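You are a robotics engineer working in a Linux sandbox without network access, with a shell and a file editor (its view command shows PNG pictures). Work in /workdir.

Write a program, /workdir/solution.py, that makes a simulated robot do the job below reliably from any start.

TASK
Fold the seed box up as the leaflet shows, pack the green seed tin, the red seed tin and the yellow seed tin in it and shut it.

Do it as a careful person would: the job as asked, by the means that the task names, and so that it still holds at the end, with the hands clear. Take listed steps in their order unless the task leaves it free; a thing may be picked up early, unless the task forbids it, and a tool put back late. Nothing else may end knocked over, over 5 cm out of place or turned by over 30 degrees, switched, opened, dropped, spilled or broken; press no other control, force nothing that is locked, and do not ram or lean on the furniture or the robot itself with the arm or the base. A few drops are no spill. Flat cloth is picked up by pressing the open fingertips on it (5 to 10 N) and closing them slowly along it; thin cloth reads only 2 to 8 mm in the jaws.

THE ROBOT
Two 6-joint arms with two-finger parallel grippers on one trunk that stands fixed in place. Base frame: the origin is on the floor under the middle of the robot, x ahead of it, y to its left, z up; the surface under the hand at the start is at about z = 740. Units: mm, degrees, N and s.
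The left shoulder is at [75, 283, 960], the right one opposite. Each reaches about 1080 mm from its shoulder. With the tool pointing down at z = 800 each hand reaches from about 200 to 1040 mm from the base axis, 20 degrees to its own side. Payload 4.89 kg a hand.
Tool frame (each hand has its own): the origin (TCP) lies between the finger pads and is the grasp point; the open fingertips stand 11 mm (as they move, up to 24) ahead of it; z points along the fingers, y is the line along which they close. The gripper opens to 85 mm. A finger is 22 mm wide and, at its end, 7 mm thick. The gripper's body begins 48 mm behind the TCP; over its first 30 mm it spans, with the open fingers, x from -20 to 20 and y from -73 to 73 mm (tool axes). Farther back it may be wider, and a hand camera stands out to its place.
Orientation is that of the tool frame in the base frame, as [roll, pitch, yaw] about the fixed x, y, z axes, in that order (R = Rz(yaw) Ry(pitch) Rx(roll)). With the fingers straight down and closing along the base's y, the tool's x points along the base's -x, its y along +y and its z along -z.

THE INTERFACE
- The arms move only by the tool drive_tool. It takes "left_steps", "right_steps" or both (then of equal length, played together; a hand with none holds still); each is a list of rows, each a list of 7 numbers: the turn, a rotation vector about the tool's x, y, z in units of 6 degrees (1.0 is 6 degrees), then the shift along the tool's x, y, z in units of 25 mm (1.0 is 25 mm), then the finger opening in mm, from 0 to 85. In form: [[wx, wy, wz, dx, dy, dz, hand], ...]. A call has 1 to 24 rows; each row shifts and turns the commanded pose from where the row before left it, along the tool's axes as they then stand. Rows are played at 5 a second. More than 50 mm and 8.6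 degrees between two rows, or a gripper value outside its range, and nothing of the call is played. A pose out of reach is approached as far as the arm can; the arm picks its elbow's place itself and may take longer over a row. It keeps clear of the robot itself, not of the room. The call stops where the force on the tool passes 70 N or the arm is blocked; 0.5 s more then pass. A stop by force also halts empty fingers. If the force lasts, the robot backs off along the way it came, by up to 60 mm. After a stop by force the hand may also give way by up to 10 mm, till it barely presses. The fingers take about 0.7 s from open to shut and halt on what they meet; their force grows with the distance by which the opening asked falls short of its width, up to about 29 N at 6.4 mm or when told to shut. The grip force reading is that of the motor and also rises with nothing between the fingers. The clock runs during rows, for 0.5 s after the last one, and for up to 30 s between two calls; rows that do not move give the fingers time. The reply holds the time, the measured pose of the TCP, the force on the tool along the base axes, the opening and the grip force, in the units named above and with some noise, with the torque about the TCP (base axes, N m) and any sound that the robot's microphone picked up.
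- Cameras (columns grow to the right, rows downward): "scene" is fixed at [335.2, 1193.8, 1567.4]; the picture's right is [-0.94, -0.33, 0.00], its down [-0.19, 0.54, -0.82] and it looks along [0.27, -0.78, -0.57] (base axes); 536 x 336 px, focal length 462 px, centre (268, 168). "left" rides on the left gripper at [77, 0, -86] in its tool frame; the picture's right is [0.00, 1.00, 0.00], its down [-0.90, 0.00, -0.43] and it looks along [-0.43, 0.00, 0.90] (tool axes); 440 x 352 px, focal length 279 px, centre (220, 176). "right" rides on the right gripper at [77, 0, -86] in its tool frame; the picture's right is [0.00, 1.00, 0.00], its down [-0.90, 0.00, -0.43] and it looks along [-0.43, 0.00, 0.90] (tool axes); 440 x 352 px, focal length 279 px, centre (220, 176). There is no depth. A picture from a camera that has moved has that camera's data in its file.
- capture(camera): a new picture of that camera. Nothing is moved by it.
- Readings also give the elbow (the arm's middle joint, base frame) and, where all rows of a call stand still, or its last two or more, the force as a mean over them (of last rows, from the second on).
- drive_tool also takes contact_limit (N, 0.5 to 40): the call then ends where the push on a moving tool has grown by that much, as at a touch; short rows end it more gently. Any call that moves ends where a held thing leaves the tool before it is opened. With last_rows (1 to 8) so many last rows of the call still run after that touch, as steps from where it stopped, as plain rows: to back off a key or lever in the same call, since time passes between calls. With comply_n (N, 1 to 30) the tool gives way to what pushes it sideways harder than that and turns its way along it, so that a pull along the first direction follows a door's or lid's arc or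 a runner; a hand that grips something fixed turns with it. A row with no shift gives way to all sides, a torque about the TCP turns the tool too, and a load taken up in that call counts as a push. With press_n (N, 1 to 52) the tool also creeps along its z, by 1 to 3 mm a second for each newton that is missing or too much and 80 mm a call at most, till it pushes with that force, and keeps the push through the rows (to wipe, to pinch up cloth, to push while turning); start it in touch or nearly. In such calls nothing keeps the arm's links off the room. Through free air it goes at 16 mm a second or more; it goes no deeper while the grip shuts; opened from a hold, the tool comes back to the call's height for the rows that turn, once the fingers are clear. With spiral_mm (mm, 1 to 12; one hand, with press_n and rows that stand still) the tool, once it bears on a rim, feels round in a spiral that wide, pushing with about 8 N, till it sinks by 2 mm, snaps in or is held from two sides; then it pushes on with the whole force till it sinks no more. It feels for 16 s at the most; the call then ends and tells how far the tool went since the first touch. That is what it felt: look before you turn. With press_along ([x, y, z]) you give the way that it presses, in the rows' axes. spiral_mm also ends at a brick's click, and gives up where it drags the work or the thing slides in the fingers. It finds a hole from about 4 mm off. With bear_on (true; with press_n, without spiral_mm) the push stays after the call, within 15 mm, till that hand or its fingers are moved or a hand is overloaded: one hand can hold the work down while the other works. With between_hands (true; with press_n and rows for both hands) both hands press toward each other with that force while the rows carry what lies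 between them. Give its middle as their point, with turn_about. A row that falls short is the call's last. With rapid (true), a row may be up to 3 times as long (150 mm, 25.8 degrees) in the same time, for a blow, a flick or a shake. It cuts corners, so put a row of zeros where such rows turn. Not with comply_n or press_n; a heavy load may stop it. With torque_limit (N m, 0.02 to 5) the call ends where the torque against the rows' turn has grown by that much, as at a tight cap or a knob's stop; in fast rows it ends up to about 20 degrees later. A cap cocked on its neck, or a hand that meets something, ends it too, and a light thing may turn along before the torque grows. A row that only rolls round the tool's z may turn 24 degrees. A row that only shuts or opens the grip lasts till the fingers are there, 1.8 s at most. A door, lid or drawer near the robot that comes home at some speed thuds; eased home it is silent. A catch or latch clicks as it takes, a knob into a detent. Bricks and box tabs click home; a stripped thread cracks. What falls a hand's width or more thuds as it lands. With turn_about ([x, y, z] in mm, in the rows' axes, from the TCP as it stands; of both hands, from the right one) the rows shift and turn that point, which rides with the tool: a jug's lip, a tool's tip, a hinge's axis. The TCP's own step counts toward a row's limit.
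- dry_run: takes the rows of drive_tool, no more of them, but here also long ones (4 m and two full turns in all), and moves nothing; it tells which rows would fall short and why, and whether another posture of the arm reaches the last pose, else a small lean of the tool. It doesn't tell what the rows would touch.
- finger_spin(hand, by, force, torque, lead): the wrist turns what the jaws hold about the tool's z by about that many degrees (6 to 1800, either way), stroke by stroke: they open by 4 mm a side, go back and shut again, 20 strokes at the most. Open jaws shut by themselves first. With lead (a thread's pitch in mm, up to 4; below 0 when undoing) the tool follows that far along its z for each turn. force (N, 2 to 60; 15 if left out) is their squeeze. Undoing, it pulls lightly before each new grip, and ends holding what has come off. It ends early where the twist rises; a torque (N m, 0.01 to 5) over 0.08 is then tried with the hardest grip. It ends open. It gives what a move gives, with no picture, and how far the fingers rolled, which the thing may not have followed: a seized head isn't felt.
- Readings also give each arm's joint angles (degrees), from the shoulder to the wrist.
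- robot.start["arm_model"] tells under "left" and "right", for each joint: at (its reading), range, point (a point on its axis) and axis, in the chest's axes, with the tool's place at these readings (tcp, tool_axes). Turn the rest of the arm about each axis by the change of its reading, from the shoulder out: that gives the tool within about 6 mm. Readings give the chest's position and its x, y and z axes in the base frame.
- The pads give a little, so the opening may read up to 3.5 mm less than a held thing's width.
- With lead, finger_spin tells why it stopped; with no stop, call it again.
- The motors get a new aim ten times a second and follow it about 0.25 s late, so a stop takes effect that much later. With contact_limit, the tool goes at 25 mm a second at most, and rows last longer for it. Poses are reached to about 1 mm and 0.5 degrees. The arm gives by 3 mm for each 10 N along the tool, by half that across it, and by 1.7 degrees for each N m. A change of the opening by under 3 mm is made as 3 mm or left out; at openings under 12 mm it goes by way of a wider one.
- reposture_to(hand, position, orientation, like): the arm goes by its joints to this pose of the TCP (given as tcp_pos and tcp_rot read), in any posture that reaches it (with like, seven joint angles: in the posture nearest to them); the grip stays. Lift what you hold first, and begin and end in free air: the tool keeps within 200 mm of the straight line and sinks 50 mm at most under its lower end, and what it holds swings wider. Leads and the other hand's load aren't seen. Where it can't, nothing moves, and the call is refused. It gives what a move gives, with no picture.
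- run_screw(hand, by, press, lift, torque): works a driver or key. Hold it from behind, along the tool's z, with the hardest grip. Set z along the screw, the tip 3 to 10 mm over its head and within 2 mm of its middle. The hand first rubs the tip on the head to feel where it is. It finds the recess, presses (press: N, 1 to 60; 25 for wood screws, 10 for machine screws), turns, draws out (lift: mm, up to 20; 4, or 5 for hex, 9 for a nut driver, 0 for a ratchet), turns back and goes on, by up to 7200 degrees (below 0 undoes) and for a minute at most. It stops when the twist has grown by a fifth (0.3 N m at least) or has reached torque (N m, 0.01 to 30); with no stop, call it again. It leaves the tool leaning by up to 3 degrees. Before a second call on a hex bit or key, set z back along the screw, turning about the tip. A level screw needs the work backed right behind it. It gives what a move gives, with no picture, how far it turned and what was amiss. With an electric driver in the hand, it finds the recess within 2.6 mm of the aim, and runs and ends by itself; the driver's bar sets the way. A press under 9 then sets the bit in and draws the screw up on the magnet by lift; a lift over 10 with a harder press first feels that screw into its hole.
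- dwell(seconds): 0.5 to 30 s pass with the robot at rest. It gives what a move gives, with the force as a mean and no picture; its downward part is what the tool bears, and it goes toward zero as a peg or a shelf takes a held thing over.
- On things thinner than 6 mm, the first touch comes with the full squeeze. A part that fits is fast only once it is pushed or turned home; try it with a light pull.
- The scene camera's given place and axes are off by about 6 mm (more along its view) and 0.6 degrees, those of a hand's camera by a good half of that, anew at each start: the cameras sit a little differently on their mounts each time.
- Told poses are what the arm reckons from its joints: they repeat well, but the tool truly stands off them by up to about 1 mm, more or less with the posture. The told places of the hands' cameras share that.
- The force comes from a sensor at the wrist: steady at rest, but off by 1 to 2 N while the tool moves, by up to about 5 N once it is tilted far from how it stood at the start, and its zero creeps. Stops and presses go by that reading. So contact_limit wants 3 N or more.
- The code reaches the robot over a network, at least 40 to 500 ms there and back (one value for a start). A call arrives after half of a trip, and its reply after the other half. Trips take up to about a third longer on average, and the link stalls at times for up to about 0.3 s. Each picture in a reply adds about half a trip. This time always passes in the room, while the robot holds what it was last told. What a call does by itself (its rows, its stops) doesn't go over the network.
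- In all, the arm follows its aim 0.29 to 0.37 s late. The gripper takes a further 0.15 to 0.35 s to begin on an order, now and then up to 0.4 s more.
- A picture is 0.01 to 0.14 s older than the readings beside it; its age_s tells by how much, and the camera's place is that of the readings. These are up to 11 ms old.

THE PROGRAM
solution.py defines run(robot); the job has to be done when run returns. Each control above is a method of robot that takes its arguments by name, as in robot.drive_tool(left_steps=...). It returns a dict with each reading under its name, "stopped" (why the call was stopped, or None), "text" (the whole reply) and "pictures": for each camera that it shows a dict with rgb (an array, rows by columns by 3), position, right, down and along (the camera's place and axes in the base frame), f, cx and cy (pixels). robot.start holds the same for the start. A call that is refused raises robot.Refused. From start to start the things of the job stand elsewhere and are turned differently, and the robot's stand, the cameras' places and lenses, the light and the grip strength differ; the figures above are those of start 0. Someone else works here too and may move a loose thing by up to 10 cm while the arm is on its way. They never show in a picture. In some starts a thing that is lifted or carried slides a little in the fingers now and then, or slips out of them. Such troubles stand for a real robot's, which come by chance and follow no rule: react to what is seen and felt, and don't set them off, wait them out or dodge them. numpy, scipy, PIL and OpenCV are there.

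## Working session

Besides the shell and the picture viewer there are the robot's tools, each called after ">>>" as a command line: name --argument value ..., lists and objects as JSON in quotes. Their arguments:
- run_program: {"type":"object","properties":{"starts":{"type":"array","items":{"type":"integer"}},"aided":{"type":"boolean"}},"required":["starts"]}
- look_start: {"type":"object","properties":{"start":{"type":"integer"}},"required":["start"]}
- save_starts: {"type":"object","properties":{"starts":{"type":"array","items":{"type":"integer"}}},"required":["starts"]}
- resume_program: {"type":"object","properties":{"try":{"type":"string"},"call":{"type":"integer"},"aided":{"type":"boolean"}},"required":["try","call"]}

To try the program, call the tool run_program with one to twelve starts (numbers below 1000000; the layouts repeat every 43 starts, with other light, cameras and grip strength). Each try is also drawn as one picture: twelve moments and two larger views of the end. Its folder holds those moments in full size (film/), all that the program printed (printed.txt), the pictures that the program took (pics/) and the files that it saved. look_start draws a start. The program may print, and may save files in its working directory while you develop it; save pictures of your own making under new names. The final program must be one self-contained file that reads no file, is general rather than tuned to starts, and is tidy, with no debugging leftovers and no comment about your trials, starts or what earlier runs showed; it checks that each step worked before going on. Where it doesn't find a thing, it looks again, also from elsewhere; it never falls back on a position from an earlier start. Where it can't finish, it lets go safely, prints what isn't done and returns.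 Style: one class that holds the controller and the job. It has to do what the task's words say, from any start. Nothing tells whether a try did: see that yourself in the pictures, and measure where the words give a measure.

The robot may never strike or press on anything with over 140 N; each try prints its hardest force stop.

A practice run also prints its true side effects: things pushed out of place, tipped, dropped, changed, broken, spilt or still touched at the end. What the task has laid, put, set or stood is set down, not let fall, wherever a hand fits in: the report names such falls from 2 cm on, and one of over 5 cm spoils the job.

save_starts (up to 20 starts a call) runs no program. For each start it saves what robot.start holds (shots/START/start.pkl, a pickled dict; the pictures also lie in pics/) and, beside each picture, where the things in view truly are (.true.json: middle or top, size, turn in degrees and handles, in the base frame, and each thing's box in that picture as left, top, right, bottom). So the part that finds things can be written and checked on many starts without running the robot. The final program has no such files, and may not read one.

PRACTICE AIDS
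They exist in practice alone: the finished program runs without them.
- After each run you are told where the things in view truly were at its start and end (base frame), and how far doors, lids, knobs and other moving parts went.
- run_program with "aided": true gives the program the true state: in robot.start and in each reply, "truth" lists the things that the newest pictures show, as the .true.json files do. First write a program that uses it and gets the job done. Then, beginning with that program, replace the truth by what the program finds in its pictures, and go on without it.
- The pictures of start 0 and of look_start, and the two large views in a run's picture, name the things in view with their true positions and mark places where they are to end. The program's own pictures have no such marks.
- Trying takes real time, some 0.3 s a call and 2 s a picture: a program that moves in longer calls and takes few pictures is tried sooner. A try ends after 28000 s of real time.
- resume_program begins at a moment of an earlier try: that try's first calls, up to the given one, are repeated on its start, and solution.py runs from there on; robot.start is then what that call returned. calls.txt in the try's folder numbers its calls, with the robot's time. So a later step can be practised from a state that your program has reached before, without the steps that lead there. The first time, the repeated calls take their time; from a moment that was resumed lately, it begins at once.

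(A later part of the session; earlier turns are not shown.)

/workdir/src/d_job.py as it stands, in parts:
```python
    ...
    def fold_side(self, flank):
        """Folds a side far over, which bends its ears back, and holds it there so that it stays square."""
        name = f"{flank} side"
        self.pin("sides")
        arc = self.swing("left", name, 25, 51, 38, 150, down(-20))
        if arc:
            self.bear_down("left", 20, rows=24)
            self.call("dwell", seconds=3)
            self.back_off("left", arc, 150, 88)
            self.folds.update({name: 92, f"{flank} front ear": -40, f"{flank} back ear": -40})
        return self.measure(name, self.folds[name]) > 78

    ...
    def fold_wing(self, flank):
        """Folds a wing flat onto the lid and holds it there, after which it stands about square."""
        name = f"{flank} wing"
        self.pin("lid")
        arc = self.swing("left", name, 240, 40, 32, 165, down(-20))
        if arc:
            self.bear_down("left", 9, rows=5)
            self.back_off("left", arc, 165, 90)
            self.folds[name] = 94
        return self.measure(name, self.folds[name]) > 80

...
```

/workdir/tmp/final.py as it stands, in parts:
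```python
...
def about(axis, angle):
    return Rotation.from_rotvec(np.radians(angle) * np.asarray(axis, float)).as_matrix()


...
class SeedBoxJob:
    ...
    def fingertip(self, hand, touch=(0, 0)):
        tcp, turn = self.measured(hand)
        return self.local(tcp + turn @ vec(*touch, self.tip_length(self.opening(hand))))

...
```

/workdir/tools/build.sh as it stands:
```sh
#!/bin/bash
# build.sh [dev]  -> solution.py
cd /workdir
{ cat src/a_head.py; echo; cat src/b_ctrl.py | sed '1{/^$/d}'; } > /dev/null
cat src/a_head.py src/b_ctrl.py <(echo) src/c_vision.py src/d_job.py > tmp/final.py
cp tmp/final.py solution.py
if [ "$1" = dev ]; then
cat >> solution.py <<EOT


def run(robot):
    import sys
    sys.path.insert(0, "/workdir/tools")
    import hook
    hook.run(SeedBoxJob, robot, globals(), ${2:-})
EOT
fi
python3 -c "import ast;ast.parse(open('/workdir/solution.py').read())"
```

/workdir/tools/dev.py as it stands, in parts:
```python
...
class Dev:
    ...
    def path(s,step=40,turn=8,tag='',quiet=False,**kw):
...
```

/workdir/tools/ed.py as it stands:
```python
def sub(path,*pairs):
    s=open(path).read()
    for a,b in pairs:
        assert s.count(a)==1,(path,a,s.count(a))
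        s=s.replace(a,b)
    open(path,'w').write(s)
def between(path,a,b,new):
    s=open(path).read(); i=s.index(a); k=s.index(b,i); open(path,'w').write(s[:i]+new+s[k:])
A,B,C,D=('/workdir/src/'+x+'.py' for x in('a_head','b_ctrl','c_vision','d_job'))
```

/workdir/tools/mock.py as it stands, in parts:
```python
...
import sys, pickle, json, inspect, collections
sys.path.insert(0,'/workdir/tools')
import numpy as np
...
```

```bash
cd /workdir; cat src/c_vision.py; for r in runs/039_start{5,14,16} runs/042_start19; do echo $r; awk '/^## .* fold_wing_near/{c++} /^## .* lift_lid/{c=0} c>=1' $r/log.txt | grep "fit (" | cut -c1-70; done
```

```text
    # ---------------------------------------------------------------- pictures

    def snap(self, hand):
        """A hand camera's picture as colours relative to the bench, with the robot masked out."""
        picture = self.call("capture", camera=hand)["pictures"][hand]
        logs = np.log(cv2.GaussianBlur(picture["rgb"].astype(np.float32), (0, 0), 0.8) + 4)
        red, green, blue = logs.transpose(2, 0, 1)
        view = SimpleNamespace(
            hand=hand, origin=picture["position"] - self.height_errors[hand] * Z, f=picture["f"],
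            axes=np.column_stack([picture[k] for k in ("right", "down", "along")]),
            centre=vec(picture["cx"], picture["cy"]) - 0.5,
            warm=red - blue, tint=green - (red + blue) / 2, light=logs.mean(axis=2))
        view.rough = np.sqrt((cv2.blur(view.light ** 2, (5, 5)) - cv2.blur(view.light, (5, 5)) ** 2).clip(0))
        covered = np.zeros(red.shape, np.uint8)
        for name in HANDS:
            balls = self.robot_balls(name, with_arm=name != hand)
            pixels, depths = self.project(view, balls[:, :3])
            for pixel, depth, radius in zip(pixels, depths, balls[:, 3]):
                if depth > radius + 10:
                    size = view.f * (radius + (2 if name == hand else 6)) / np.sqrt(depth ** 2 - radius ** 2)
                    cv2.circle(covered, tuple(int(c) for c in pixel), int(size) + 1, 1, -1)
        dark = view.light < np.percentile(view.light, 80) - 1.1
        view.clear = (covered == 0) & (cv2.dilate(dark.astype(np.uint8), np.ones((3, 3))) == 0)
        if hand not in self.bench_colour:
            self.bench_colour[hand] = self.palest_colour(view)
        view.warm -= self.bench_colour[hand][0]
        view.tint -= self.bench_colour[hand][1]
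        view.clear_card = view.clear & (abs(view.tint - 0.15 * np.maximum(view.warm, 0)) < 0.12)
        return view

    @staticmethod
    def palest_colour(view):
        """The bench's colour: the strongest of the colours that are cooler than card and straw."""
        warm, tint = view.warm[view.clear], view.tint[view.clear]
        levels = np.percentile(warm, 8) + np.arange(-0.02, 0.15, 0.01)
        level = max(levels, key=lambda x: np.count_nonzero(abs(warm - x) < 0.03))
        near = abs(warm - level) < 0.05
        return float(np.median(warm[near])), float(np.median(tint[near]))

    def camera(self, view, mount=None):
        mount = self.mounts[view.hand] if mount is None else mount
        return view.origin + view.axes @ mount[:3], view.axes @ about(mount[3:], 1)

    def project(self, view, points, mount=None):
        origin, axes = self.camera(view, mount)
        local = (points - origin) @ axes
        return view.centre + view.f * local[..., :2] / np.maximum(local[..., 2:], 1), local[..., 2]

    def unproject(self, view, pixels, height):
        origin, axes = self.camera(view)
        rays = np.concatenate([(pixels - view.centre) / view.f, np.ones_like(pixels[..., :1])], -1) @ axes.T
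        return origin + rays * (self.bench + height - origin[2]) / np.minimum(rays[..., 2:], -0.05)

    @staticmethod
    def sample(picture, pixels):
        pixels = pixels.astype(np.float32)
        return cv2.remap(picture.astype(np.float32, copy=False), pixels[..., 0], pixels[..., 1], cv2.INTER_LINEAR)

    @staticmethod
    def cardness(view):
        """1 where the picture shows card, -1 where it shows the bench, 0 where it doesn't tell."""
        return np.clip(3 * (2 * view.warm / CARD_WARMTH - 1), -1, 1) * view.clear_card

    def plan_view(self, view, picture, corner, shape, cell):
        """A picture laid flat on the bench: rows run along the base's x, columns along its y."""
        rows, columns = np.indices(shape)
        points = np.dstack([corner[0] + cell * rows, corner[1] + cell * columns, np.full(shape, self.bench)])
        return self.sample(picture, self.project(view, points)[0])

    def on_bench(self, points, margin):
        return (points[..., 0] > self.bench_front + margin) & (points[..., 1] > self.bench_end + margin)

    def bench_border(self, views, corner, size, axis):
        """Where, along the base's x or y, the ground gives way to the bench's grey in a patch; else None."""
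        plans = [self.plan_view(v, -self.cardness(v), corner, np.array(size) // 2, 2) for v in views]
        grey = cv2.blur(np.moveaxis(np.clip(sum(plans), -1, 1), axis, 0).astype(np.float32), (1, 7))
        rise = np.minimum(grey[8:], -grey[:-8]).clip(0).sum(axis=1)
        return corner[axis] + 2 * int(rise.argmax()) + 7 if rise.max() > (60, 30)[axis] else None

    def find_bench(self, views):
        """Finds the bench's front edge and its right-hand end."""
        self.bench_front = self.bench_border(views, (330, -760), (600, 1360), 0)
        self.bench_end = self.bench_front and self.bench_border(views, (self.bench_front + 10, -760), (250, 600), 1)
        return self.bench_end is not None

    # ---------------------------------------------------------------- finding the box

    def place_panels(self, box, folds):
        """Each panel's turn and shift from its flat outline into the base frame."""
        placed = {"floor": (about(Z, box[2]), vec(box[0], box[1], self.bench))}
        for name, (parent, crease, outward, _) in PANELS.items():
            if parent:
                turn, shift = placed[parent]
                pivot = vec(*crease, CARD / 2)
                fold = about((outward[1], -outward[0], 0), folds[name])
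                placed[name] = (turn @ fold, turn @ (pivot - fold @ pivot) + shift)
        return placed

    def silhouette(self, placed, to_pixels, shape):
        mask = np.zeros(shape, np.uint8)
        for name, (turn, shift) in placed.items():
            corners = np.array([(u, v, z) for u, v in PANELS[name][3] for z in (0, CARD)]) @ turn.T + shift
            hull = cv2.convexHull(np.round(to_pixels(corners).clip(-9000, 9000) * 8).astype(np.int32))
            cv2.fillConvexPoly(mask, hull, 1, shift=3)
        return mask

    def seen_outline(self, view, placed, mount=None, zoom=1):
        shape = zoom * np.array(view.warm.shape)
        return self.silhouette(placed, lambda points: zoom * self.project(view, points, mount)[0], shape)

    def search_box(self, views, turns, reach):
        """Coarse pose of the box: its outline is slid and turned over the pictures laid flat."""
        cell, half = 4, 105
        span = half + int(reach / cell)
        corner = self.box[:2] - cell * span
        rows, columns = np.indices((2 * span + 1,) * 2)
        inside = self.on_bench(np.dstack([corner[0] + cell * rows, corner[1] + cell * columns]), 4)
        plans = [self.plan_view(v, self.cardness(v), corner, inside.shape, cell) * inside for v in views]
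        best = (-np.inf, self.box)
        for turn in turns:
            placed = self.place_panels(self.box + turn * Z, self.folds)
            score = 0
            for view, plan in zip(views, plans):
                def flat(points):
                    cast = self.unproject(view, self.project(view, points)[0], 0)
                    cast = np.where(points[:, 2:] < self.bench + 2 * CARD, points, cast)
                    return ((cast[:, :2] - self.box[:2]) / cell + half)[:, ::-1]
                mask = self.silhouette(placed, flat, (2 * half + 1,) * 2)
                pattern = 2.0 * mask - cv2.dilate(mask, np.ones((13, 13)))
                score = score + cv2.matchTemplate(plan, pattern.astype(np.float32), cv2.TM_CCORR)
            if score.max() > best[0]:
                spot = np.unravel_index(score.argmax(), score.shape)
                best = (score.max(), vec(*(corner + cell * (np.array(spot) + half)), self.box[2] + turn))
        return best[1]

    def trace_edges(self, view, placed, reach, mount=None):
        """Looks across the model's outline, up to reach pixels, for the step from card to bench."""
        mask = self.seen_outline(view, placed, mount, zoom=4)
        names, spots, pixels, normals = [], [], [], []
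        for name, (turn, shift) in placed.items():
            outline = np.array([(u, v, 0) for u, v in PANELS[name][3]], float)
            for start, end in zip(outline, np.roll(outline, -1, axis=0)):
                count = int(np.linalg.norm(end - start) / 5)
                if count < 3:
                    continue
                line = np.linspace(start, end, count + 1)[1:-1]
                faces = np.stack([line, line + CARD * Z])
                seen = self.project(view, faces @ turn.T + shift, mount)[0]
                run = seen[0, -1] - seen[0, 0]
                if np.linalg.norm(run) < count - 2:
                    continue
                for normal in (unit((run[1], -run[0])), unit((-run[1], run[0]))):
                    outer = int((seen[1] - seen[0]).mean(axis=0) @ normal > 0)
                    names += [name] * len(line)
                    spots.append(faces[outer])
                    pixels.append(seen[outer])
                    normals.append(np.tile(normal, (len(line), 1)))
        names, spots, pixels, normals = np.array(names), np.vstack(spots), np.vstack(pixels), np.vstack(normals)
        probes = pixels[:, None] + normals[:, None] * vec(-4, 0, 0.6, 2.5, 4, 7)[:, None]
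        keep = self.sample(mask, 4 * probes[:, 2:]).max(axis=1) < 0.5
        keep &= self.sample(view.clear_card, probes).min(axis=1) > 0.99
        keep &= self.on_bench(self.unproject(view, probes[:, -1], 0), 4)
        if not keep.any():
            return None
        names, spots, pixels, normals = names[keep], spots[keep], pixels[keep], normals[keep]
        offsets = np.arange(-reach - 4, reach + 4.1, 0.5)
        rays = pixels[:, None] + normals[:, None] * offsets[:, None]
        warm = self.sample(view.warm, rays)
        blocked = 1 - self.sample(view.clear_card, rays)
        level = cv2.blur(warm, (5, 1))
        inner, outer = level[:, 2:-14], level[:, 14:-2]
        slope = warm[:, 6:-10] - warm[:, 10:-6]
        valid = (inner - outer > 0.12) & (outer < 0.7 * CARD_WARMTH) & (cv2.blur(blocked, (17, 1))[:, 8:-8] < 0.01)
        score = np.where(valid, slope * (1 - 0.3 * abs(offsets[8:-8]) / reach), 0)
        peak = score.argmax(axis=1)[:, None]
        window = peak + 8 + np.arange(-4, 5)
        weight = np.take_along_axis(-np.gradient(warm, axis=1), window, axis=1).clip(1e-4) ** 2
        offset = (weight * offsets[window]).sum(axis=1) / weight.sum(axis=1) + EDGE_BLEED
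        found = score.max(axis=1) > 0.04
        return SimpleNamespace(view=view, tried=len(found), names=names[found], spots=spots[found],
                               normals=normals[found], pixels=(pixels + normals * offset[:, None])[found])

    def fit_box(self, views, box, hinges=None, mounts=(), reaches=(12, 6, 3), traces=None):
        """Fits the box's pose, hinges (name: how far it may be off) and cameras' mounts to the outline seen.

        The outline is traced anew for each reach; traces that are given serve for the first."""
        hinges = hinges or {}
        first = np.concatenate([box, [self.folds[h] for h in hinges]] + [np.zeros(6)] * len(mounts))
        spread = np.concatenate([[20, 20, 6] if mounts else [1.5, 1.5, 0.6], list(hinges.values())]
                                + [[5] * 3 + [0.5] * 3] * len(mounts))

        def unpack(x):
            folds = {**self.folds, **dict(zip(hinges, x[3:]))}
            return folds, {**self.mounts, **dict(zip(mounts, x[3 + len(hinges):].reshape(-1, 6)))}

        def misses(x, traces):
            folds, cameras = unpack(x)
            placed = self.place_panels(x[:3], folds)
            result = []
            for trace in traces:
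                points = np.empty_like(trace.spots)
                for name, (turn, shift) in placed.items():
                    part = trace.names == name
                    points[part] = trace.spots[part] @ turn.T + shift
                pixels = self.project(trace.view, points, cameras[trace.view.hand])[0]
                result.append(((pixels - trace.pixels) * trace.normals).sum(axis=1))
            return np.concatenate(result + [(x - first) / spread])

        x = first
        for index, reach in enumerate(reaches):
            folds, cameras = unpack(x)
            if index or not traces:
                placed = self.place_panels(x[:3], folds)
                traces = [t for t in (self.trace_edges(v, placed, reach, cameras[v.hand]) for v in views) if t]
            x = least_squares(misses, x, args=(traces,), bounds=(first - 45, first + 45), loss="cauchy",
                              f_scale=reach / 4, x_scale=spread, max_nfev=20).x
        matched = int(np.count_nonzero(abs(misses(x, traces)[:-len(x)]) < 1.5))
        share = matched / max(1, sum(t.tried for t in traces))
        folds, cameras = unpack(x)
        return SimpleNamespace(box=x[:3], folds=folds, mounts=cameras, traces=traces, matched=matched, share=share,
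                               good=matched >= 35 and share > 0.6)

    def agreement(self, view, box, folds):
        """How many more pixels of card than of bench, or of the rough ground beyond it, the box would cover."""
        rows, columns = np.indices(view.warm.shape)
        ground = self.unproject(view, np.dstack([columns, rows]).astype(float), 0)
        smoothness = np.clip(2 - cv2.erode(view.rough, np.ones((5, 5))) / 0.012, -1, 1)
        cardness = self.cardness(view)
        evidence = np.where(self.on_bench(ground, 6), cardness, 0.5 * np.minimum(smoothness, cardness) * view.clear)
        return (evidence * self.seen_outline(view, self.place_panels(box, folds))).sum()

    def likeliest(self, view, options):
        """The folds among options that explain the picture best; on a tie, the earliest."""
        if len(options) == 1:
            return options[0]
        scores = np.array([self.agreement(view, self.box, {**self.folds, **option}) for option in options])
        return options[int(np.argmax(scores > scores.max() - 120))]

    def ear_angle(self, view, name):
        """The angle at which an ear's fluted top edge shows against the box's floor; 0 if it doesn't."""
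        _, root, bend, end, _ = (vec(u, v, CARD / 2) for u, v in PANELS[name][3])
        rim = np.vstack([np.linspace(root, bend, 14)[2:], np.linspace(bend, end, 6)[1:-1]])
        contrasts = {0: 0.04}
        for angle in range(45, 126, 2):
            turn, shift = self.place_panels(self.box, {**self.folds, name: angle})[name]
            pixels = self.project(view, rim @ turn.T + shift)[0]
            contrasts[angle] = np.percentile(self.sample(view.rough, pixels[None]), 10)
        return max(contrasts, key=contrasts.get)

    # ---------------------------------------------------------------- finding the tins

    def find_tin(self, view, colour):
        """Middle and turn of the tin of that colour; whole tells that all of its top was seen."""
        warm, tint = view.warm, view.tint
        paint = {"green": (tint > 0.2) & (warm < 0.15),
                 "red": (tint < -0.15) & (warm > 0.3),
                 "yellow": (tint > 0.19) & (warm > 0.6) & (view.light > np.median(view.light) - 0.45)}[colour]
        paint &= view.light > np.percentile(view.light, 80) - 1.5
        paint = cv2.morphologyEx(paint.astype(np.uint8), cv2.MORPH_OPEN, np.ones((3, 3)))
        count, labels = cv2.connectedComponents(cv2.dilate(paint, np.ones((7, 7))))
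        best = None
        for label in range(1, count):
            pixels = np.argwhere((labels == label) & (paint > 0))[:, ::-1].astype(np.float32)
            if len(pixels) < 40:
                continue
            hull = cv2.convexHull(pixels)[:, 0].astype(float)
            flat = self.unproject(view, hull, TIN[2] - 2)[:, :2].astype(np.float32)
            middle, sides, turn = cv2.minAreaRect(flat)
            length, width = max(sides), min(sides)
            error = abs(length - TIN[0]) + abs(width - TIN[1])
            if not self.on_bench(np.array(middle), 0) or length > 115 or width > 80 or length < 35:
                continue
            if best is None or error < best.error:
                best = SimpleNamespace(colour=colour, at=np.array(middle), error=error, size=(length, width),
                                       turn=wrap(turn + 90 * (sides[1] > sides[0]), 180),
                                       whole=abs(length - TIN[0]) < 7 and abs(width - TIN[1]) < 8)
        return best
runs/039_start5
      fit (756,84.5,1.4) m68 s0.76 err(-2.3,-1.3,0.5) NBE=103 FBE=98
      fit (758,83.3,0.4) m115 s0.75 err(-0.6,-1.4,0.1) NW=93 NBE=103 F
      fit (758,83.0,1.2) m83 s0.83 err(0.2,-1.6,0.3) NW=93 NBE=103 FW=
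      fit (758,82.5,1.3) m77 s0.82 err(0.1,-1.6,0.3) F=50 NW=93 NBE=10
      fit (758,81.5,1.4) m74 s0.79 err(0.2,-2.6,0.3) F=48 NW=93 NBE=10
runs/039_start14
      fit (711,149,1.4) m89 s0.89 err(1.5,-0.8,1.1) NBE=103 FBE=98
      fit (710,148,0.2) m140 s0.88 err(0.3,-1.4,0.4) NW=93 NBE=103 FBE
      fit (709,148,0.8) m146 s0.92 err(0.1,-0.9,0.3) NW=93 NBE=103 FW=
      fit (709,145,0.8) m148 s0.97 err(0.5,-3.2,0.3) F=29 NW=92 NBE=10
      fit (709,145,0.9) m142 s0.92 err(0.2,-2.8,0.4) F=50 NW=92 NBE=10
runs/039_start16
      fit (708,149,2.6) m79 s0.91 err(-0.5,-1.2,1.1) NBE=99 FBE=99
      fit (709,149,2.9) m79 s0.90 err(0.5,-1.1,1.4) NBE=99 FBE=99
      fit (706,147,2.0) m70 s0.88 err(-1.9,-1.8,1.0) NW=94 NBE=99 FBE=
      fit (710,147,2.6) m87 s0.84 err(2.1,-2.5,1.6) NW=96 NBE=99 FBE=9
      fit (707,147,1.9) m71 s0.86 err(-0.7,-1.5,0.3) NW=94 NBE=99 FW=1
      fit (707,147,1.9) m70 s0.85 err(-0.6,-2.0,0.4) F=34 NW=94 NBE=99
runs/042_start19
      fit (660,196,0.1) m86 s0.85 err(0.4,-0.6,1.2) NBE=101 FBE=99
      fit (660,195,-0.3) m77 s0.80 err(0.3,-0.7,1.3) NW=41 NBE=101 FBE
      fit (659,195,-1.1) m135 s0.84 err(-0.3,-1.0,0.4) NW=94 NBE=101 F
      fit (659,195,-0.4) m143 s0.92 err(-0.2,-0.1,0.4) NW=94 NBE=101 F
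      fit (658,194,-0.5) m146 s0.93 err(-0.8,-0.1,0.4) F=48 NW=93 NBE=
```

```bash
cd /workdir; for k in fold_wing_near fold_wing_far fold_side_near fold_side_far; do echo -n "$k: "; for r in runs/03[569]_start*; do awk "/^## .* $k/{c++} c==1" $r/log.txt | grep "catch_edge press=20" | head -1 | sed 's/.*|l6 (\([-0-9]*\),.*/\1/' | tr '\n' ' '; done; echo; done
```

```text
fold_wing_near: -145 -145 -145 -145 -145 -145 -145 -145 -144 -146 -145 -141 -140 -141 
fold_wing_far: 143 144 144 144 144 143 145 143 145 143 144 144 149 144 
fold_side_near: -159 -158 -157 -157 -158 -158 -157 -159 -158 -159 -158 -159 -157 -157 -156 -157 -158 
fold_side_far: 157 158 157 157 158 156 158 156 158 157 158 157 157 157 157 158 157 
```

```bash
cd /workdir; python3 - <<'E'
import sys; sys.path.insert(0,'/workdir/tools')
from ed import *
sub(D,('''                return None
            out = about(Z, self.box[2]) @ outward
''','''                return None
            pivot += outward * ((self.fingertip(hand, touch) - pivot) @ outward - length)
            out = about(Z, self.box[2]) @ outward
'''),('name, 240, 40, 32, 165','name, 240, 41.5, 32, 165'),('name, 25, 51, 38, 150','name, 25, 50.5, 38, 150'))
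E
tools/build.sh dev; python3 tools/mock.py 1 17 5 2>&1 | tail -8; nproc
```

```text
17 front 456 station [566. 260.   0.] calls 251 pics 49 t 648 
    raise_back_wall<fold_back_wall {'gap': 117, 'ml': 406, 'mr': 142, 'low': 33, 'jl': 110, 'jr': 41}
   slide red [ 715. -110.] -> [ 847 -201]
   slide yellow [ 956. -222.] -> [ 931 -225]
The box is folded, packed and shut.
5 front 648 station [758.  90.   0.] calls 258 pics 51 t 657 
    raise_back_wall<fold_back_wall {'gap': 117, 'ml': 250, 'mr': 96, 'low': 33, 'jl': 53, 'jr': 22}
    lift_lid<fold_lid_flaps {'gap': 14, 'ml': 143, 'mr': 96, 'low': 136, 'jl': 115, 'jr': 22}
2
```

>>> run_program --starts '[60,58,62,53,56,61]' --aided true

```text
start 60: the program ran to its end; ended at 704 s after 327 calls; force stops 0; side effects: none; picture: runs/045_start60/film.png
truly, at the start (base frame, mm): seed box middle [596.0, 141.0, 741.0], turned -11.0 degrees; seed tin middle [630.0, -158.0, 749.0], turned -112.0 degrees; seed box inside top [596.0, 143.0, 743.0], turned -11.0 degrees; seed tin middle [546.0, -324.0, 749.0], turned 128.0 degrees; seed tin middle [789.0, -189.0, 749.0], turned -3.0 degrees; seed box right back ear middle [738.0, 232.0, 741.0], turned to 0.0 degrees (shut 90.0, open 0.0); seed box back wall middle [618.0, 256.0, 741.0], turned to -0.0 degrees (shut 90.0, open 0.0); seed box right lid wing middle [750.0, 348.0, 741.0], turned to 0.0 degrees (shut 90.0, open 0.0); seed box lid middle [640.0, 366.0, 741.0], turned to 0.0 degrees (shut 90.0, open 0.0); seed box right side middle [716.0, 118.0, 741.0], turned to 0.0 degrees (shut 90.0, open 0.0); seed box left back ear middle [498.0, 279.0, 741.0], turned to 0.0 degrees (shut 90.0, open 0.0); seed box left lid wing middle [530.0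, 391.0, 741.0], turned to 0.0 degrees (shut 90.0, open 0.0); seed box lid flap middle [660.0, 471.0, 741.0], turned to 0.0 degrees (shut 90.0, open 0.0); seed box left side middle [476.0, 164.0, 741.0], turned to 0.0 degrees (shut 90.0, open 0.0); leaflet middle [986.0, 121.0, 873.0], turned -88.0 degrees; seed box right front ear middle [693.0, 2.0, 741.0], turned to -0.0 degrees (shut 90.0, open 0.0)
truly, at the end (base frame, mm): seed box middle [559.0, 256.0, 741.0], turned -1.0 degrees; seed box inside top [559.0, 257.0, 743.0], turned -1.0 degrees; seed box wall top middle [557.0, 167.0, 793.0], turned to 89.5 degrees (shut 90.0, open 0.0); seed box lid flap middle [557.0, 175.0, 770.0], turned to 86.8 degrees (shut 90.0, open 0.0); seed box lid middle [559.0, 263.0, 792.0], turned to 92.9 degrees (shut 90.0, open 0.0); seed box inner wall middle [557.0, 171.0, 767.0], turned to 89.7 degrees (shut 90.0, open 0.0); seed box front wall middle [557.0, 164.0, 767.0], turned to 89.4 degrees (shut 90.0, open 0.0); seed box left lid wing middle [467.0, 262.0, 772.0], turned to 89.4 degrees (shut 90.0, open 0.0); seed box left side middle [463.0, 258.0, 767.0], turned to 90.3 degrees (shut 90.0, open 0.0); seed box right lid wing middle [650.0, 258.0, 772.0], turned to 93.0 degrees (shut 90.0, open 0.0); seed box right side middle [655.0, 253.0, 767.0], turned to 90.6 degrees (shut 90.0, open 0.0); seed box left back ear middle [493.0, 346.0, 767.0], turned to 89.5 degrees (shut 90.0, open 0.0); seed box back wall middle [561.0, 348.0, 767.0], turned to 87.6 degrees (shut 90.0, open 0.0); seed box right back ear middle [629.0, 343.0, 767.0], turned to 89.5 degrees (shut 90.0, open 0.0)
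truly, parts that move: seed box right back ear turns from 90 (shut) to 0 (open) degrees: 0 at the start, -77.7 to 172 on the way, 89.5 at the end; seed box back wall turns from 90 (shut) to 0 (open) degrees: -0 at the start, -0 to 90.8 on the way, 87.6 at the end; seed box right lid wing turns from 90 (shut) to 0 (open) degrees: 0 at the start, 0 to 170.4 on the way, 93 at the end; seed box lid turns from 90 (shut) to 0 (open) degrees: 0 at the start, -5.3 to 92.9 on the way, 92.9 at the end; seed box right side turns from 90 (shut) to 0 (open) degrees: 0 at the start, 0 to 160.7 on the way, 90.6 at the end; seed box left back ear turns from 90 (shut) to 0 (open) degrees: 0 at the start, -74.8 to 172 on the way, 89.5 at the end; seed box left lid wing turns from 90 (shut) to 0 (open) degrees: 0 at the start, 0 to 167 on the way, 89.4 at the end; seed box lid flap turns from 90 (shut) to 0 (open) degrees: 0 at the start, 0 to 103.9 on the way, 86.8 at the end
survey ok: call 3, 2s, real 7s
set_out ok: call 73, 130s, real 186s
fold_sides ok: call 106, 203s, real 321s
fold_ears ok: call 140, 301s, real 542s
fold_front ok: call 170, 382s, real 721s
fold_back_wall ok: call 183, 414s, real 787s
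233 retry fold_flap()
fold_lid_flaps ok: call 257, 567s, real 1121s
pack ok: call 302, 655s, real 1263s
shut ok: call 327, 704s, real 1358s
The box is folded, packed and shut.
FW=89 IW=90 LFE=90 LLW=89 LS=90 L=93 LF=87 RFE=90 RLW=93 RS=91 WT=90

start 58: the program ran to its end; ended at 640 s after 292 calls; force stops 0; side effects: none; picture: runs/045_start58/film.png
truly, at the start (base frame, mm): seed box middle [628.0, 144.0, 741.0], turned 1.0 degrees; seed tin middle [911.0, -42.0, 749.0], turned 92.0 degrees; seed box inside top [628.0, 146.0, 743.0], turned 1.0 degrees; seed tin middle [688.0, -144.0, 749.0], turned -114.0 degrees; seed tin middle [803.0, -159.0, 749.0], turned 67.0 degrees; seed box back wall middle [625.0, 261.0, 741.0], turned to -0.0 degrees (shut 90.0, open 0.0); seed box inner wall middle [632.0, -31.0, 741.0], turned to -0.0 degrees (shut 90.0, open 0.0); seed box left back ear middle [503.0, 258.0, 741.0], turned to 0.0 degrees (shut 90.0, open 0.0); seed box lid middle [622.0, 373.0, 741.0], turned to 0.0 degrees (shut 90.0, open 0.0); seed box wall top middle [631.0, -2.0, 741.0], turned to -0.0 degrees (shut 90.0, open 0.0); seed box left lid wing middle [510.0, 374.0, 741.0], turned to 0.0 degrees (shut 90.0, open 0.0); seed box right back ear middle [747.0, 264.0, 741.0], turned to 0.0 degrees (shut 90.0, open 0.0); seed box left side middle [506.0, 141.0, 741.0], turned to 0.0 degrees (shut 90.0, open 0.0); seed box front wall middle [631.0, 27.0, 741.0], turned to -0.0 degrees (shut 90.0, open 0.0); seed box right lid wing middle [734.0, 379.0, 741.0], turned to 0.0 degrees (shut 90.0, open 0.0); seed box left front ear middle [509.0, 23.0, 741.0], turned to -0.0 degrees (shut 90.0, open 0.0)
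truly, at the end (base frame, mm): seed box middle [608.0, 244.0, 741.0], turned -1.0 degrees; seed box wall top middle [607.0, 155.0, 793.0], turned to 88.6 degrees (shut 90.0, open 0.0); seed box lid flap middle [607.0, 163.0, 770.0], turned to 86.8 degrees (shut 90.0, open 0.0); seed box inner wall middle [607.0, 159.0, 768.0], turned to 90.6 degrees (shut 90.0, open 0.0); seed box lid middle [608.0, 251.0, 792.0], turned to 92.8 degrees (shut 90.0, open 0.0); seed box front wall middle [607.0, 152.0, 767.0], turned to 89.4 degrees (shut 90.0, open 0.0); seed box left lid wing middle [516.0, 249.0, 772.0], turned to 90.0 degrees (shut 90.0, open 0.0); seed box left side middle [512.0, 245.0, 767.0], turned to 90.2 degrees (shut 90.0, open 0.0); seed box right lid wing middle [699.0, 246.0, 772.0], turned to 93.2 degrees (shut 90.0, open 0.0); seed box right side middle [705.0, 242.0, 767.0], turned to 90.2 degrees (shut 90.0, open 0.0); seed box left back ear middle [542.0, 333.0, 767.0], turned to 89.5 degrees (shut 90.0, open 0.0); seed box back wall middle [610.0, 336.0, 767.0], turned to 87.5 degrees (shut 90.0, open 0.0); seed box right back ear middle [678.0, 331.0, 767.0], turned to 89.5 degrees (shut 90.0, open 0.0)
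truly, parts that move: seed box back wall turns from 90 (shut) to 0 (open) degrees: -0 at the start, -0 to 90.8 on the way, 87.5 at the end; seed box inner wall turns from 90 (shut) to 0 (open) degrees: -0 at the start, -1.6 to 108.8 on the way, 90.6 at the end; seed box left back ear turns from 90 (shut) to 0 (open) degrees: 0 at the start, -75.3 to 172.1 on the way, 89.5 at the end; seed box lid turns from 90 (shut) to 0 (open) degrees: 0 at the start, -2.2 to 92.8 on the way, 92.8 at the end; seed box wall top turns from 90 (shut) to 0 (open) degrees: -0 at the start, -0.1 to 98.2 on the way, 88.6 at the end; seed box left lid wing turns from 90 (shut) to 0 (open) degrees: 0 at the start, -0.3 to 167.7 on the way, 90 at the end; seed box right back ear turns from 90 (shut) to 0 (open) degrees: 0 at the start, -78.1 to 172 on the way, 89.5 at the end; seed box left side turns from 90 (shut) to 0 (open) degrees: 0 at the start, -0.3 to 160.1 on the way, 90.2 at the end
survey ok: call 3, 2s, real 7s
set_out ok: call 39, 68s, real 98s
fold_sides ok: call 72, 142s, real 235s
fold_ears ok: call 107, 240s, real 448s
fold_front ok: call 137, 321s, real 640s
fold_back_wall ok: call 149, 353s, real 703s
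fold_lid_flaps ok: call 214, 487s, real 991s
pack ok: call 268, 589s, real 1170s
shut ok: call 292, 639s, real 1274s
The box is folded, packed and shut.
FW=89 IW=91 LFE=90 LLW=90 LS=90 L=93 LF=87 RFE=90 RLW=93 RS=90 WT=89

start 62: the program ran to its end; ended at 614 s after 294 calls; force stops 0; side effects: none; picture: runs/045_start62/film.png
truly, at the start (base frame, mm): seed box middle [713.0, 176.0, 741.0], turned -4.0 degrees; seed tin middle [684.0, -119.0, 749.0], turned 108.0 degrees; seed box inside top [713.0, 177.0, 743.0], turned -4.0 degrees; seed tin middle [836.0, -110.0, 749.0], turned -120.0 degrees; seed tin middle [789.0, -223.0, 749.0], turned 34.0 degrees; seed box left back ear middle [599.0, 300.0, 741.0], turned to 0.0 degrees (shut 90.0, open 0.0); seed box left side middle [591.0, 183.0, 741.0], turned to 0.0 degrees (shut 90.0, open 0.0); seed box back wall middle [721.0, 293.0, 741.0], turned to -0.0 degrees (shut 90.0, open 0.0); seed box left lid wing middle [616.0, 415.0, 741.0], turned to 0.0 degrees (shut 90.0, open 0.0); seed box lid middle [728.0, 404.0, 741.0], turned to 0.0 degrees (shut 90.0, open 0.0); seed box left front ear middle [584.0, 66.0, 741.0], turned to -0.0 degrees (shut 90.0, open 0.0); seed box right back ear middle [842.0, 284.0, 741.0], turned to 0.0 degrees (shut 90.0, open 0.0); seed box front wall middle [706.0, 59.0, 741.0], turned to -0.0 degrees (shut 90.0, open 0.0); seed box inner wall middle [702.0, 1.0, 741.0], turned to -0.0 degrees (shut 90.0, open 0.0); seed box right side middle [835.0, 168.0, 741.0], turned to 0.0 degrees (shut 90.0, open 0.0); seed box wall top middle [704.0, 30.0, 741.0], turned to -0.0 degrees (shut 90.0, open 0.0)
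truly, at the end (base frame, mm): seed box middle [657.0, 184.0, 741.0], turned -2.0 degrees; seed box wall top middle [655.0, 96.0, 793.0], turned to 87.9 degrees (shut 90.0, open 0.0); seed box lid middle [657.0, 192.0, 792.0], turned to 92.6 degrees (shut 90.0, open 0.0); seed box lid flap middle [655.0, 104.0, 771.0], turned to 87.1 degrees (shut 90.0, open 0.0); seed box inner wall middle [655.0, 100.0, 768.0], turned to 91.3 degrees (shut 90.0, open 0.0); seed box front wall middle [654.0, 93.0, 767.0], turned to 89.4 degrees (shut 90.0, open 0.0); seed box left lid wing middle [565.0, 191.0, 772.0], turned to 89.9 degrees (shut 90.0, open 0.0); seed box left side middle [561.0, 187.0, 767.0], turned to 90.2 degrees (shut 90.0, open 0.0); seed box right lid wing middle [748.0, 186.0, 772.0], turned to 91.9 degrees (shut 90.0, open 0.0); seed box right side middle [753.0, 182.0, 767.0], turned to 90.3 degrees (shut 90.0, open 0.0); seed box left back ear middle [592.0, 275.0, 767.0], turned to 89.5 degrees (shut 90.0, open 0.0); seed box back wall middle [660.0, 277.0, 767.0], turned to 87.5 degrees (shut 90.0, open 0.0); seed box right back ear middle [727.0, 271.0, 767.0], turned to 89.5 degrees (shut 90.0, open 0.0)
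truly, parts that move: seed box left back ear turns from 90 (shut) to 0 (open) degrees: 0 at the start, -75.2 to 172 on the way, 89.5 at the end; seed box left side turns from 90 (shut) to 0 (open) degrees: 0 at the start, -0.3 to 159.9 on the way, 90.2 at the end; seed box back wall turns from 90 (shut) to 0 (open) degrees: -0 at the start, -0 to 90.8 on the way, 87.5 at the end; seed box left lid wing turns from 90 (shut) to 0 (open) degrees: 0 at the start, -0.1 to 163.8 on the way, 89.9 at the end; seed box lid turns from 90 (shut) to 0 (open) degrees: 0 at the start, -2.2 to 92.6 on the way, 92.6 at the end; seed box left front ear turns from 90 (shut) to 0 (open) degrees: -0 at the start, -75.2 to 90.3 on the way, 89.6 at the end; seed box right back ear turns from 90 (shut) to 0 (open) degrees: 0 at the start, -76.6 to 172 on the way, 89.5 at the end; seed box front wall turns from 90 (shut) to 0 (open) degrees: -0 at the start, -0 to 90.6 on the way, 89.4 at the end
survey ok: call 3, 2s, real 5s
set_out ok: call 58, 92s, real 131s
fold_sides ok: call 91, 161s, real 260s
fold_ears ok: call 125, 255s, real 457s
fold_front ok: call 155, 334s, real 641s
fold_back_wall ok: call 167, 364s, real 701s
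fold_lid_flaps ok: call 232, 494s, real 988s
pack ok: call 268, 564s, real 1102s
shut ok: call 294, 614s, real 1205s
The box is folded, packed and shut.
FW=89 IW=91 LFE=90 LLW=90 LS=90 L=93 LF=87 RFE=90 RLW=92 RS=90 WT=88

start 53: the program ran to its end; ended at 796 s after 366 calls; force stops 1, the hardest at 70 N; side effects: none; picture: runs/045_start53/film.png
truly, at the start (base frame, mm): seed box middle [707.0, 12.0, 741.0], turned 0.0 degrees; seed tin middle [604.0, -265.0, 749.0], turned 28.0 degrees; seed box inside top [707.0, 14.0, 743.0], turned 0.0 degrees; seed tin middle [946.0, -106.0, 749.0], turned -2.0 degrees; seed tin middle [936.0, -251.0, 749.0], turned 124.0 degrees; seed box left back ear middle [586.0, 129.0, 741.0], turned to 0.0 degrees (shut 90.0, open 0.0); seed box left lid wing middle [596.0, 245.0, 741.0], turned to 0.0 degrees (shut 90.0, open 0.0); seed box left side middle [585.0, 13.0, 741.0], turned to 0.0 degrees (shut 90.0, open 0.0); seed box back wall middle [708.0, 129.0, 741.0], turned to -0.0 degrees (shut 90.0, open 0.0); seed box lid middle [708.0, 241.0, 741.0], turned to 0.0 degrees (shut 90.0, open 0.0); seed box left front ear middle [585.0, -105.0, 741.0], turned to -0.0 degrees (shut 90.0, open 0.0); seed box lid flap middle [709.0, 349.0, 741.0], turned to 0.0 degrees (shut 90.0, open 0.0); seed box inner wall middle [706.0, -163.0, 741.0], turned to -0.0 degrees (shut 90.0, open 0.0); seed box wall top middle [707.0, -134.0, 741.0], turned to -0.0 degrees (shut 90.0, open 0.0); seed box right lid wing middle [820.0, 244.0, 741.0], turned to 0.0 degrees (shut 90.0, open 0.0); seed box front wall middle [707.0, -105.0, 741.0], turned to -0.0 degrees (shut 90.0, open 0.0)
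truly, at the end (base frame, mm): seed box middle [605.0, 229.0, 741.0], turned -2.0 degrees; seed box inside top [605.0, 231.0, 743.0], turned -2.0 degrees; seed box wall top middle [602.0, 141.0, 793.0], turned to 88.1 degrees (shut 90.0, open 0.0); seed box lid flap middle [602.0, 149.0, 770.0], turned to 86.9 degrees (shut 90.0, open 0.0); seed box lid middle [606.0, 236.0, 792.0], turned to 92.8 degrees (shut 90.0, open 0.0); seed box inner wall middle [602.0, 144.0, 768.0], turned to 91.1 degrees (shut 90.0, open 0.0); seed box front wall middle [602.0, 137.0, 767.0], turned to 89.4 degrees (shut 90.0, open 0.0); seed box left lid wing middle [513.0, 237.0, 772.0], turned to 89.6 degrees (shut 90.0, open 0.0); seed box left side middle [509.0, 233.0, 767.0], turned to 90.2 degrees (shut 90.0, open 0.0); seed box right lid wing middle [696.0, 229.0, 772.0], turned to 93.9 degrees (shut 90.0, open 0.0); seed box right side middle [702.0, 225.0, 767.0], turned to 90.2 degrees (shut 90.0, open 0.0); seed box left back ear middle [541.0, 320.0, 767.0], turned to 89.6 degrees (shut 90.0, open 0.0); seed box back wall middle [609.0, 322.0, 767.0], turned to 87.5 degrees (shut 90.0, open 0.0); seed box right back ear middle [677.0, 315.0, 767.0], turned to 89.5 degrees (shut 90.0, open 0.0)
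truly, parts that move: seed box left back ear turns from 90 (shut) to 0 (open) degrees: 0 at the start, -76 to 172 on the way, 89.6 at the end; seed box left lid wing turns from 90 (shut) to 0 (open) degrees: 0 at the start, -0.1 to 165.9 on the way, 89.6 at the end; seed box left side turns from 90 (shut) to 0 (open) degrees: 0 at the start, -0.1 to 160.3 on the way, 90.2 at the end; seed box back wall turns from 90 (shut) to 0 (open) degrees: -0 at the start, -0 to 90.8 on the way, 87.5 at the end; seed box lid turns from 90 (shut) to 0 (open) degrees: 0 at the start, -4.7 to 92.8 on the way, 92.8 at the end; seed box left front ear turns from 90 (shut) to 0 (open) degrees: -0 at the start, -76.4 to 90.5 on the way, 89.6 at the end; seed box lid flap turns from 90 (shut) to 0 (open) degrees: 0 at the start, 0 to 99.4 on the way, 86.9 at the end; seed box inner wall turns from 90 (shut) to 0 (open) degrees: -0 at the start, -1.6 to 109 on the way, 91.1 at the end
survey ok: call 3, 2s, real 6s
set_out ok: call 79, 145s, real 224s
fold_sides ok: call 112, 220s, real 371s
115 blocked fold_back_ear('near',) stopped in row 9 (right hand): the force on the tool passed 
fold_ears ok: call 158, 341s, real 631s
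fold_front ok: call 188, 424s, real 824s
fold_back_wall ok: call 210, 472s, real 919s
fold_lid_flaps ok: call 275, 612s, real 1230s
pack ok: call 340, 744s, real 1447s
shut ok: call 366, 796s, real 1559s
The box is folded, packed and shut.
FW=89 IW=91 LFE=90 LLW=90 LS=90 L=93 LF=87 RFE=90 RLW=94 RS=90 WT=88

start 56: the program ran to its end; ended at 679 s after 332 calls; force stops 0; side effects: none; picture: runs/045_start56/film.png
truly, at the start (base frame, mm): seed box middle [804.0, 289.0, 741.0], turned -18.0 degrees; seed tin middle [662.0, -159.0, 749.0], turned 107.0 degrees; seed box inside top [804.0, 291.0, 743.0], turned -18.0 degrees; seed tin middle [717.0, -41.0, 749.0], turned -142.0 degrees; seed tin middle [879.0, -43.0, 749.0], turned -11.0 degrees; seed box left side middle [688.0, 328.0, 741.0], turned to 0.0 degrees (shut 90.0, open 0.0); seed box left front ear middle [651.0, 216.0, 741.0], turned to -0.0 degrees (shut 90.0, open 0.0); seed box left back ear middle [724.0, 439.0, 741.0], turned to 0.0 degrees (shut 90.0, open 0.0); seed box front wall middle [767.0, 178.0, 741.0], turned to -0.0 degrees (shut 90.0, open 0.0); seed box wall top middle [758.0, 151.0, 741.0], turned to -0.0 degrees (shut 90.0, open 0.0); seed box back wall middle [840.0, 401.0, 741.0], turned to -0.0 degrees (shut 90.0, open 0.0); seed box inner wall middle [749.0, 124.0, 741.0], turned to -0.0 degrees (shut 90.0, open 0.0); seed box left lid wing middle [770.0, 545.0, 741.0], turned to 0.0 degrees (shut 90.0, open 0.0)
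truly, at the end (base frame, mm): seed box middle [660.0, 196.0, 741.0], turned -1.0 degrees; seed box inside top [660.0, 197.0, 743.0], turned -1.0 degrees; seed box wall top middle [658.0, 107.0, 793.0], turned to 87.1 degrees (shut 90.0, open 0.0); seed box inner wall middle [658.0, 111.0, 768.0], turned to 92.1 degrees (shut 90.0, open 0.0); seed box front wall middle [658.0, 104.0, 767.0], turned to 89.4 degrees (shut 90.0, open 0.0); seed box lid middle [660.0, 203.0, 790.0], turned to 94.2 degrees (shut 90.0, open 0.0); seed box lid flap middle [658.0, 115.0, 766.0], turned to 85.6 degrees (shut 90.0, open 0.0); seed box left lid wing middle [568.0, 202.0, 770.0], turned to 89.6 degrees (shut 90.0, open 0.0); seed box left side middle [563.0, 198.0, 767.0], turned to 90.3 degrees (shut 90.0, open 0.0); seed box right lid wing middle [751.0, 198.0, 770.0], turned to 92.1 degrees (shut 90.0, open 0.0); seed box right side middle [756.0, 194.0, 767.0], turned to 90.3 degrees (shut 90.0, open 0.0); seed box left back ear middle [594.0, 285.0, 767.0], turned to 89.5 degrees (shut 90.0, open 0.0); seed box back wall middle [662.0, 288.0, 767.0], turned to 87.6 degrees (shut 90.0, open 0.0); seed box right back ear middle [729.0, 283.0, 767.0], turned to 89.5 degrees (shut 90.0, open 0.0)
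truly, parts that move: seed box left side turns from 90 (shut) to 0 (open) degrees: 0 at the start, -0.3 to 160.1 on the way, 90.3 at the end; seed box left front ear turns from 90 (shut) to 0 (open) degrees: -0 at the start, -75.7 to 90.7 on the way, 89.6 at the end; seed box left back ear turns from 90 (shut) to 0 (open) degrees: 0 at the start, -75.6 to 172.1 on the way, 89.5 at the end; seed box front wall turns from 90 (shut) to 0 (open) degrees: -0 at the start, -0.1 to 90.5 on the way, 89.4 at the end; seed box wall top turns from 90 (shut) to 0 (open) degrees: -0 at the start, -0 to 98.2 on the way, 87.1 at the end; seed box back wall turns from 90 (shut) to 0 (open) degrees: -0 at the start, -0 to 90.8 on the way, 87.6 at the end; seed box inner wall turns from 90 (shut) to 0 (open) degrees: -0 at the start, -1.4 to 108.8 on the way, 92.1 at the end; seed box left lid wing turns from 90 (shut) to 0 (open) degrees: 0 at the start, -0.3 to 167.4 on the way, 89.6 at the end
survey ok: call 3, 2s, real 5s
set_out ok: call 88, 146s, real 225s
fold_sides ok: call 121, 217s, real 356s
fold_ears ok: call 156, 311s, real 569s
fold_front ok: call 186, 390s, real 757s
fold_back_wall ok: call 199, 422s, real 822s
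fold_lid_flaps ok: call 264, 551s, real 1111s
pack ok: call 308, 632s, real 1247s
shut ok: call 332, 678s, real 1343s
The box is folded, packed and shut.
FW=89 IW=92 LFE=90 LLW=90 LS=90 L=94 LF=86 RFE=90 RLW=92 RS=90 WT=87

start 61: the program ran to its end; ended at 850 s after 414 calls; force stops 0; side effects: none; picture: runs/045_start61/film.png
truly, at the start (base frame, mm): seed box middle [808.0, 199.0, 741.0], turned -15.0 degrees; seed tin middle [876.0, -235.0, 749.0], turned 15.0 degrees; seed box inside top [809.0, 201.0, 743.0], turned -15.0 degrees; seed tin middle [754.0, -146.0, 749.0], turned -41.0 degrees; seed tin middle [1017.0, -206.0, 749.0], turned -9.0 degrees; seed box left back ear middle [720.0, 343.0, 741.0], turned to 0.0 degrees (shut 90.0, open 0.0); seed box left side middle [690.0, 230.0, 741.0], turned to 0.0 degrees (shut 90.0, open 0.0); seed box left lid wing middle [759.0, 453.0, 741.0], turned to 0.0 degrees (shut 90.0, open 0.0); seed box left front ear middle [660.0, 117.0, 741.0], turned to -0.0 degrees (shut 90.0, open 0.0); seed box back wall middle [838.0, 313.0, 741.0], turned to -0.0 degrees (shut 90.0, open 0.0); seed box inner wall middle [764.0, 30.0, 741.0], turned to -0.0 degrees (shut 90.0, open 0.0); seed box wall top middle [771.0, 58.0, 741.0], turned to -0.0 degrees (shut 90.0, open 0.0); seed box lid middle [866.0, 421.0, 741.0], turned to 0.0 degrees (shut 90.0, open 0.0); seed box front wall middle [778.0, 86.0, 741.0], turned to -0.0 degrees (shut 90.0, open 0.0)
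truly, at the end (base frame, mm): seed box middle [762.0, 86.0, 741.0], turned -1.0 degrees; seed box inside top [762.0, 88.0, 743.0], turned -1.0 degrees; seed box wall top middle [760.0, -2.0, 793.0], turned to 89.3 degrees (shut 90.0, open 0.0); seed box inner wall middle [760.0, 2.0, 767.0], turned to 89.9 degrees (shut 90.0, open 0.0); seed box lid flap middle [760.0, 6.0, 767.0], turned to 86.1 degrees (shut 90.0, open 0.0); seed box front wall middle [760.0, -5.0, 767.0], turned to 89.4 degrees (shut 90.0, open 0.0); seed box lid middle [762.0, 93.0, 791.0], turned to 93.7 degrees (shut 90.0, open 0.0); seed box left lid wing middle [670.0, 92.0, 771.0], turned to 89.2 degrees (shut 90.0, open 0.0); seed box left side middle [665.0, 88.0, 767.0], turned to 90.3 degrees (shut 90.0, open 0.0); seed box right lid wing middle [853.0, 89.0, 771.0], turned to 93.1 degrees (shut 90.0, open 0.0); seed box right side middle [858.0, 84.0, 767.0], turned to 90.3 degrees (shut 90.0, open 0.0); seed box left back ear middle [696.0, 176.0, 767.0], turned to 89.5 degrees (shut 90.0, open 0.0); seed box back wall middle [764.0, 179.0, 767.0], turned to 87.6 degrees (shut 90.0, open 0.0); seed box right back ear middle [831.0, 173.0, 767.0], turned to 89.5 degrees (shut 90.0, open 0.0); leaflet middle [1094.0, 199.0, 873.0], turned -97.0 degrees
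truly, parts that move: seed box left back ear turns from 90 (shut) to 0 (open) degrees: 0 at the start, -76.3 to 172.1 on the way, 89.5 at the end; seed box left side turns from 90 (shut) to 0 (open) degrees: 0 at the start, -0.1 to 160.3 on the way, 90.3 at the end; seed box left lid wing turns from 90 (shut) to 0 (open) degrees: 0 at the start, -0.1 to 168 on the way, 89.2 at the end; seed box left front ear turns from 90 (shut) to 0 (open) degrees: -0 at the start, -76.4 to 91 on the way, 89.6 at the end; seed box back wall turns from 90 (shut) to 0 (open) degrees: -0 at the start, -0 to 90.8 on the way, 87.6 at the end; seed box inner wall turns from 90 (shut) to 0 (open) degrees: -0 at the start, -1.6 to 109.1 on the way, 89.9 at the end; seed box wall top turns from 90 (shut) to 0 (open) degrees: -0 at the start, -0 to 97.9 on the way, 89.3 at the end; seed box lid turns from 90 (shut) to 0 (open) degrees: 0 at the start, -6.2 to 93.7 on the way, 93.7 at the end
survey ok: call 3, 2s, real 6s
set_out ok: call 84, 153s, real 222s
fold_sides ok: call 118, 229s, real 372s
fold_ears ok: call 152, 328s, real 589s
fold_front ok: call 182, 411s, real 780s
fold_back_wall ok: call 194, 444s, real 844s
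243 retry fold_flap()
fold_lid_flaps ok: call 267, 600s, real 1184s
pack ok: call 390, 800s, real 1489s
shut ok: call 414, 849s, real 1591s
The box is folded, packed and shut.
FW=89 IW=90 LFE=90 LLW=89 LS=90 L=94 LF=86 RFE=90 RLW=93 RS=90 WT=89
```

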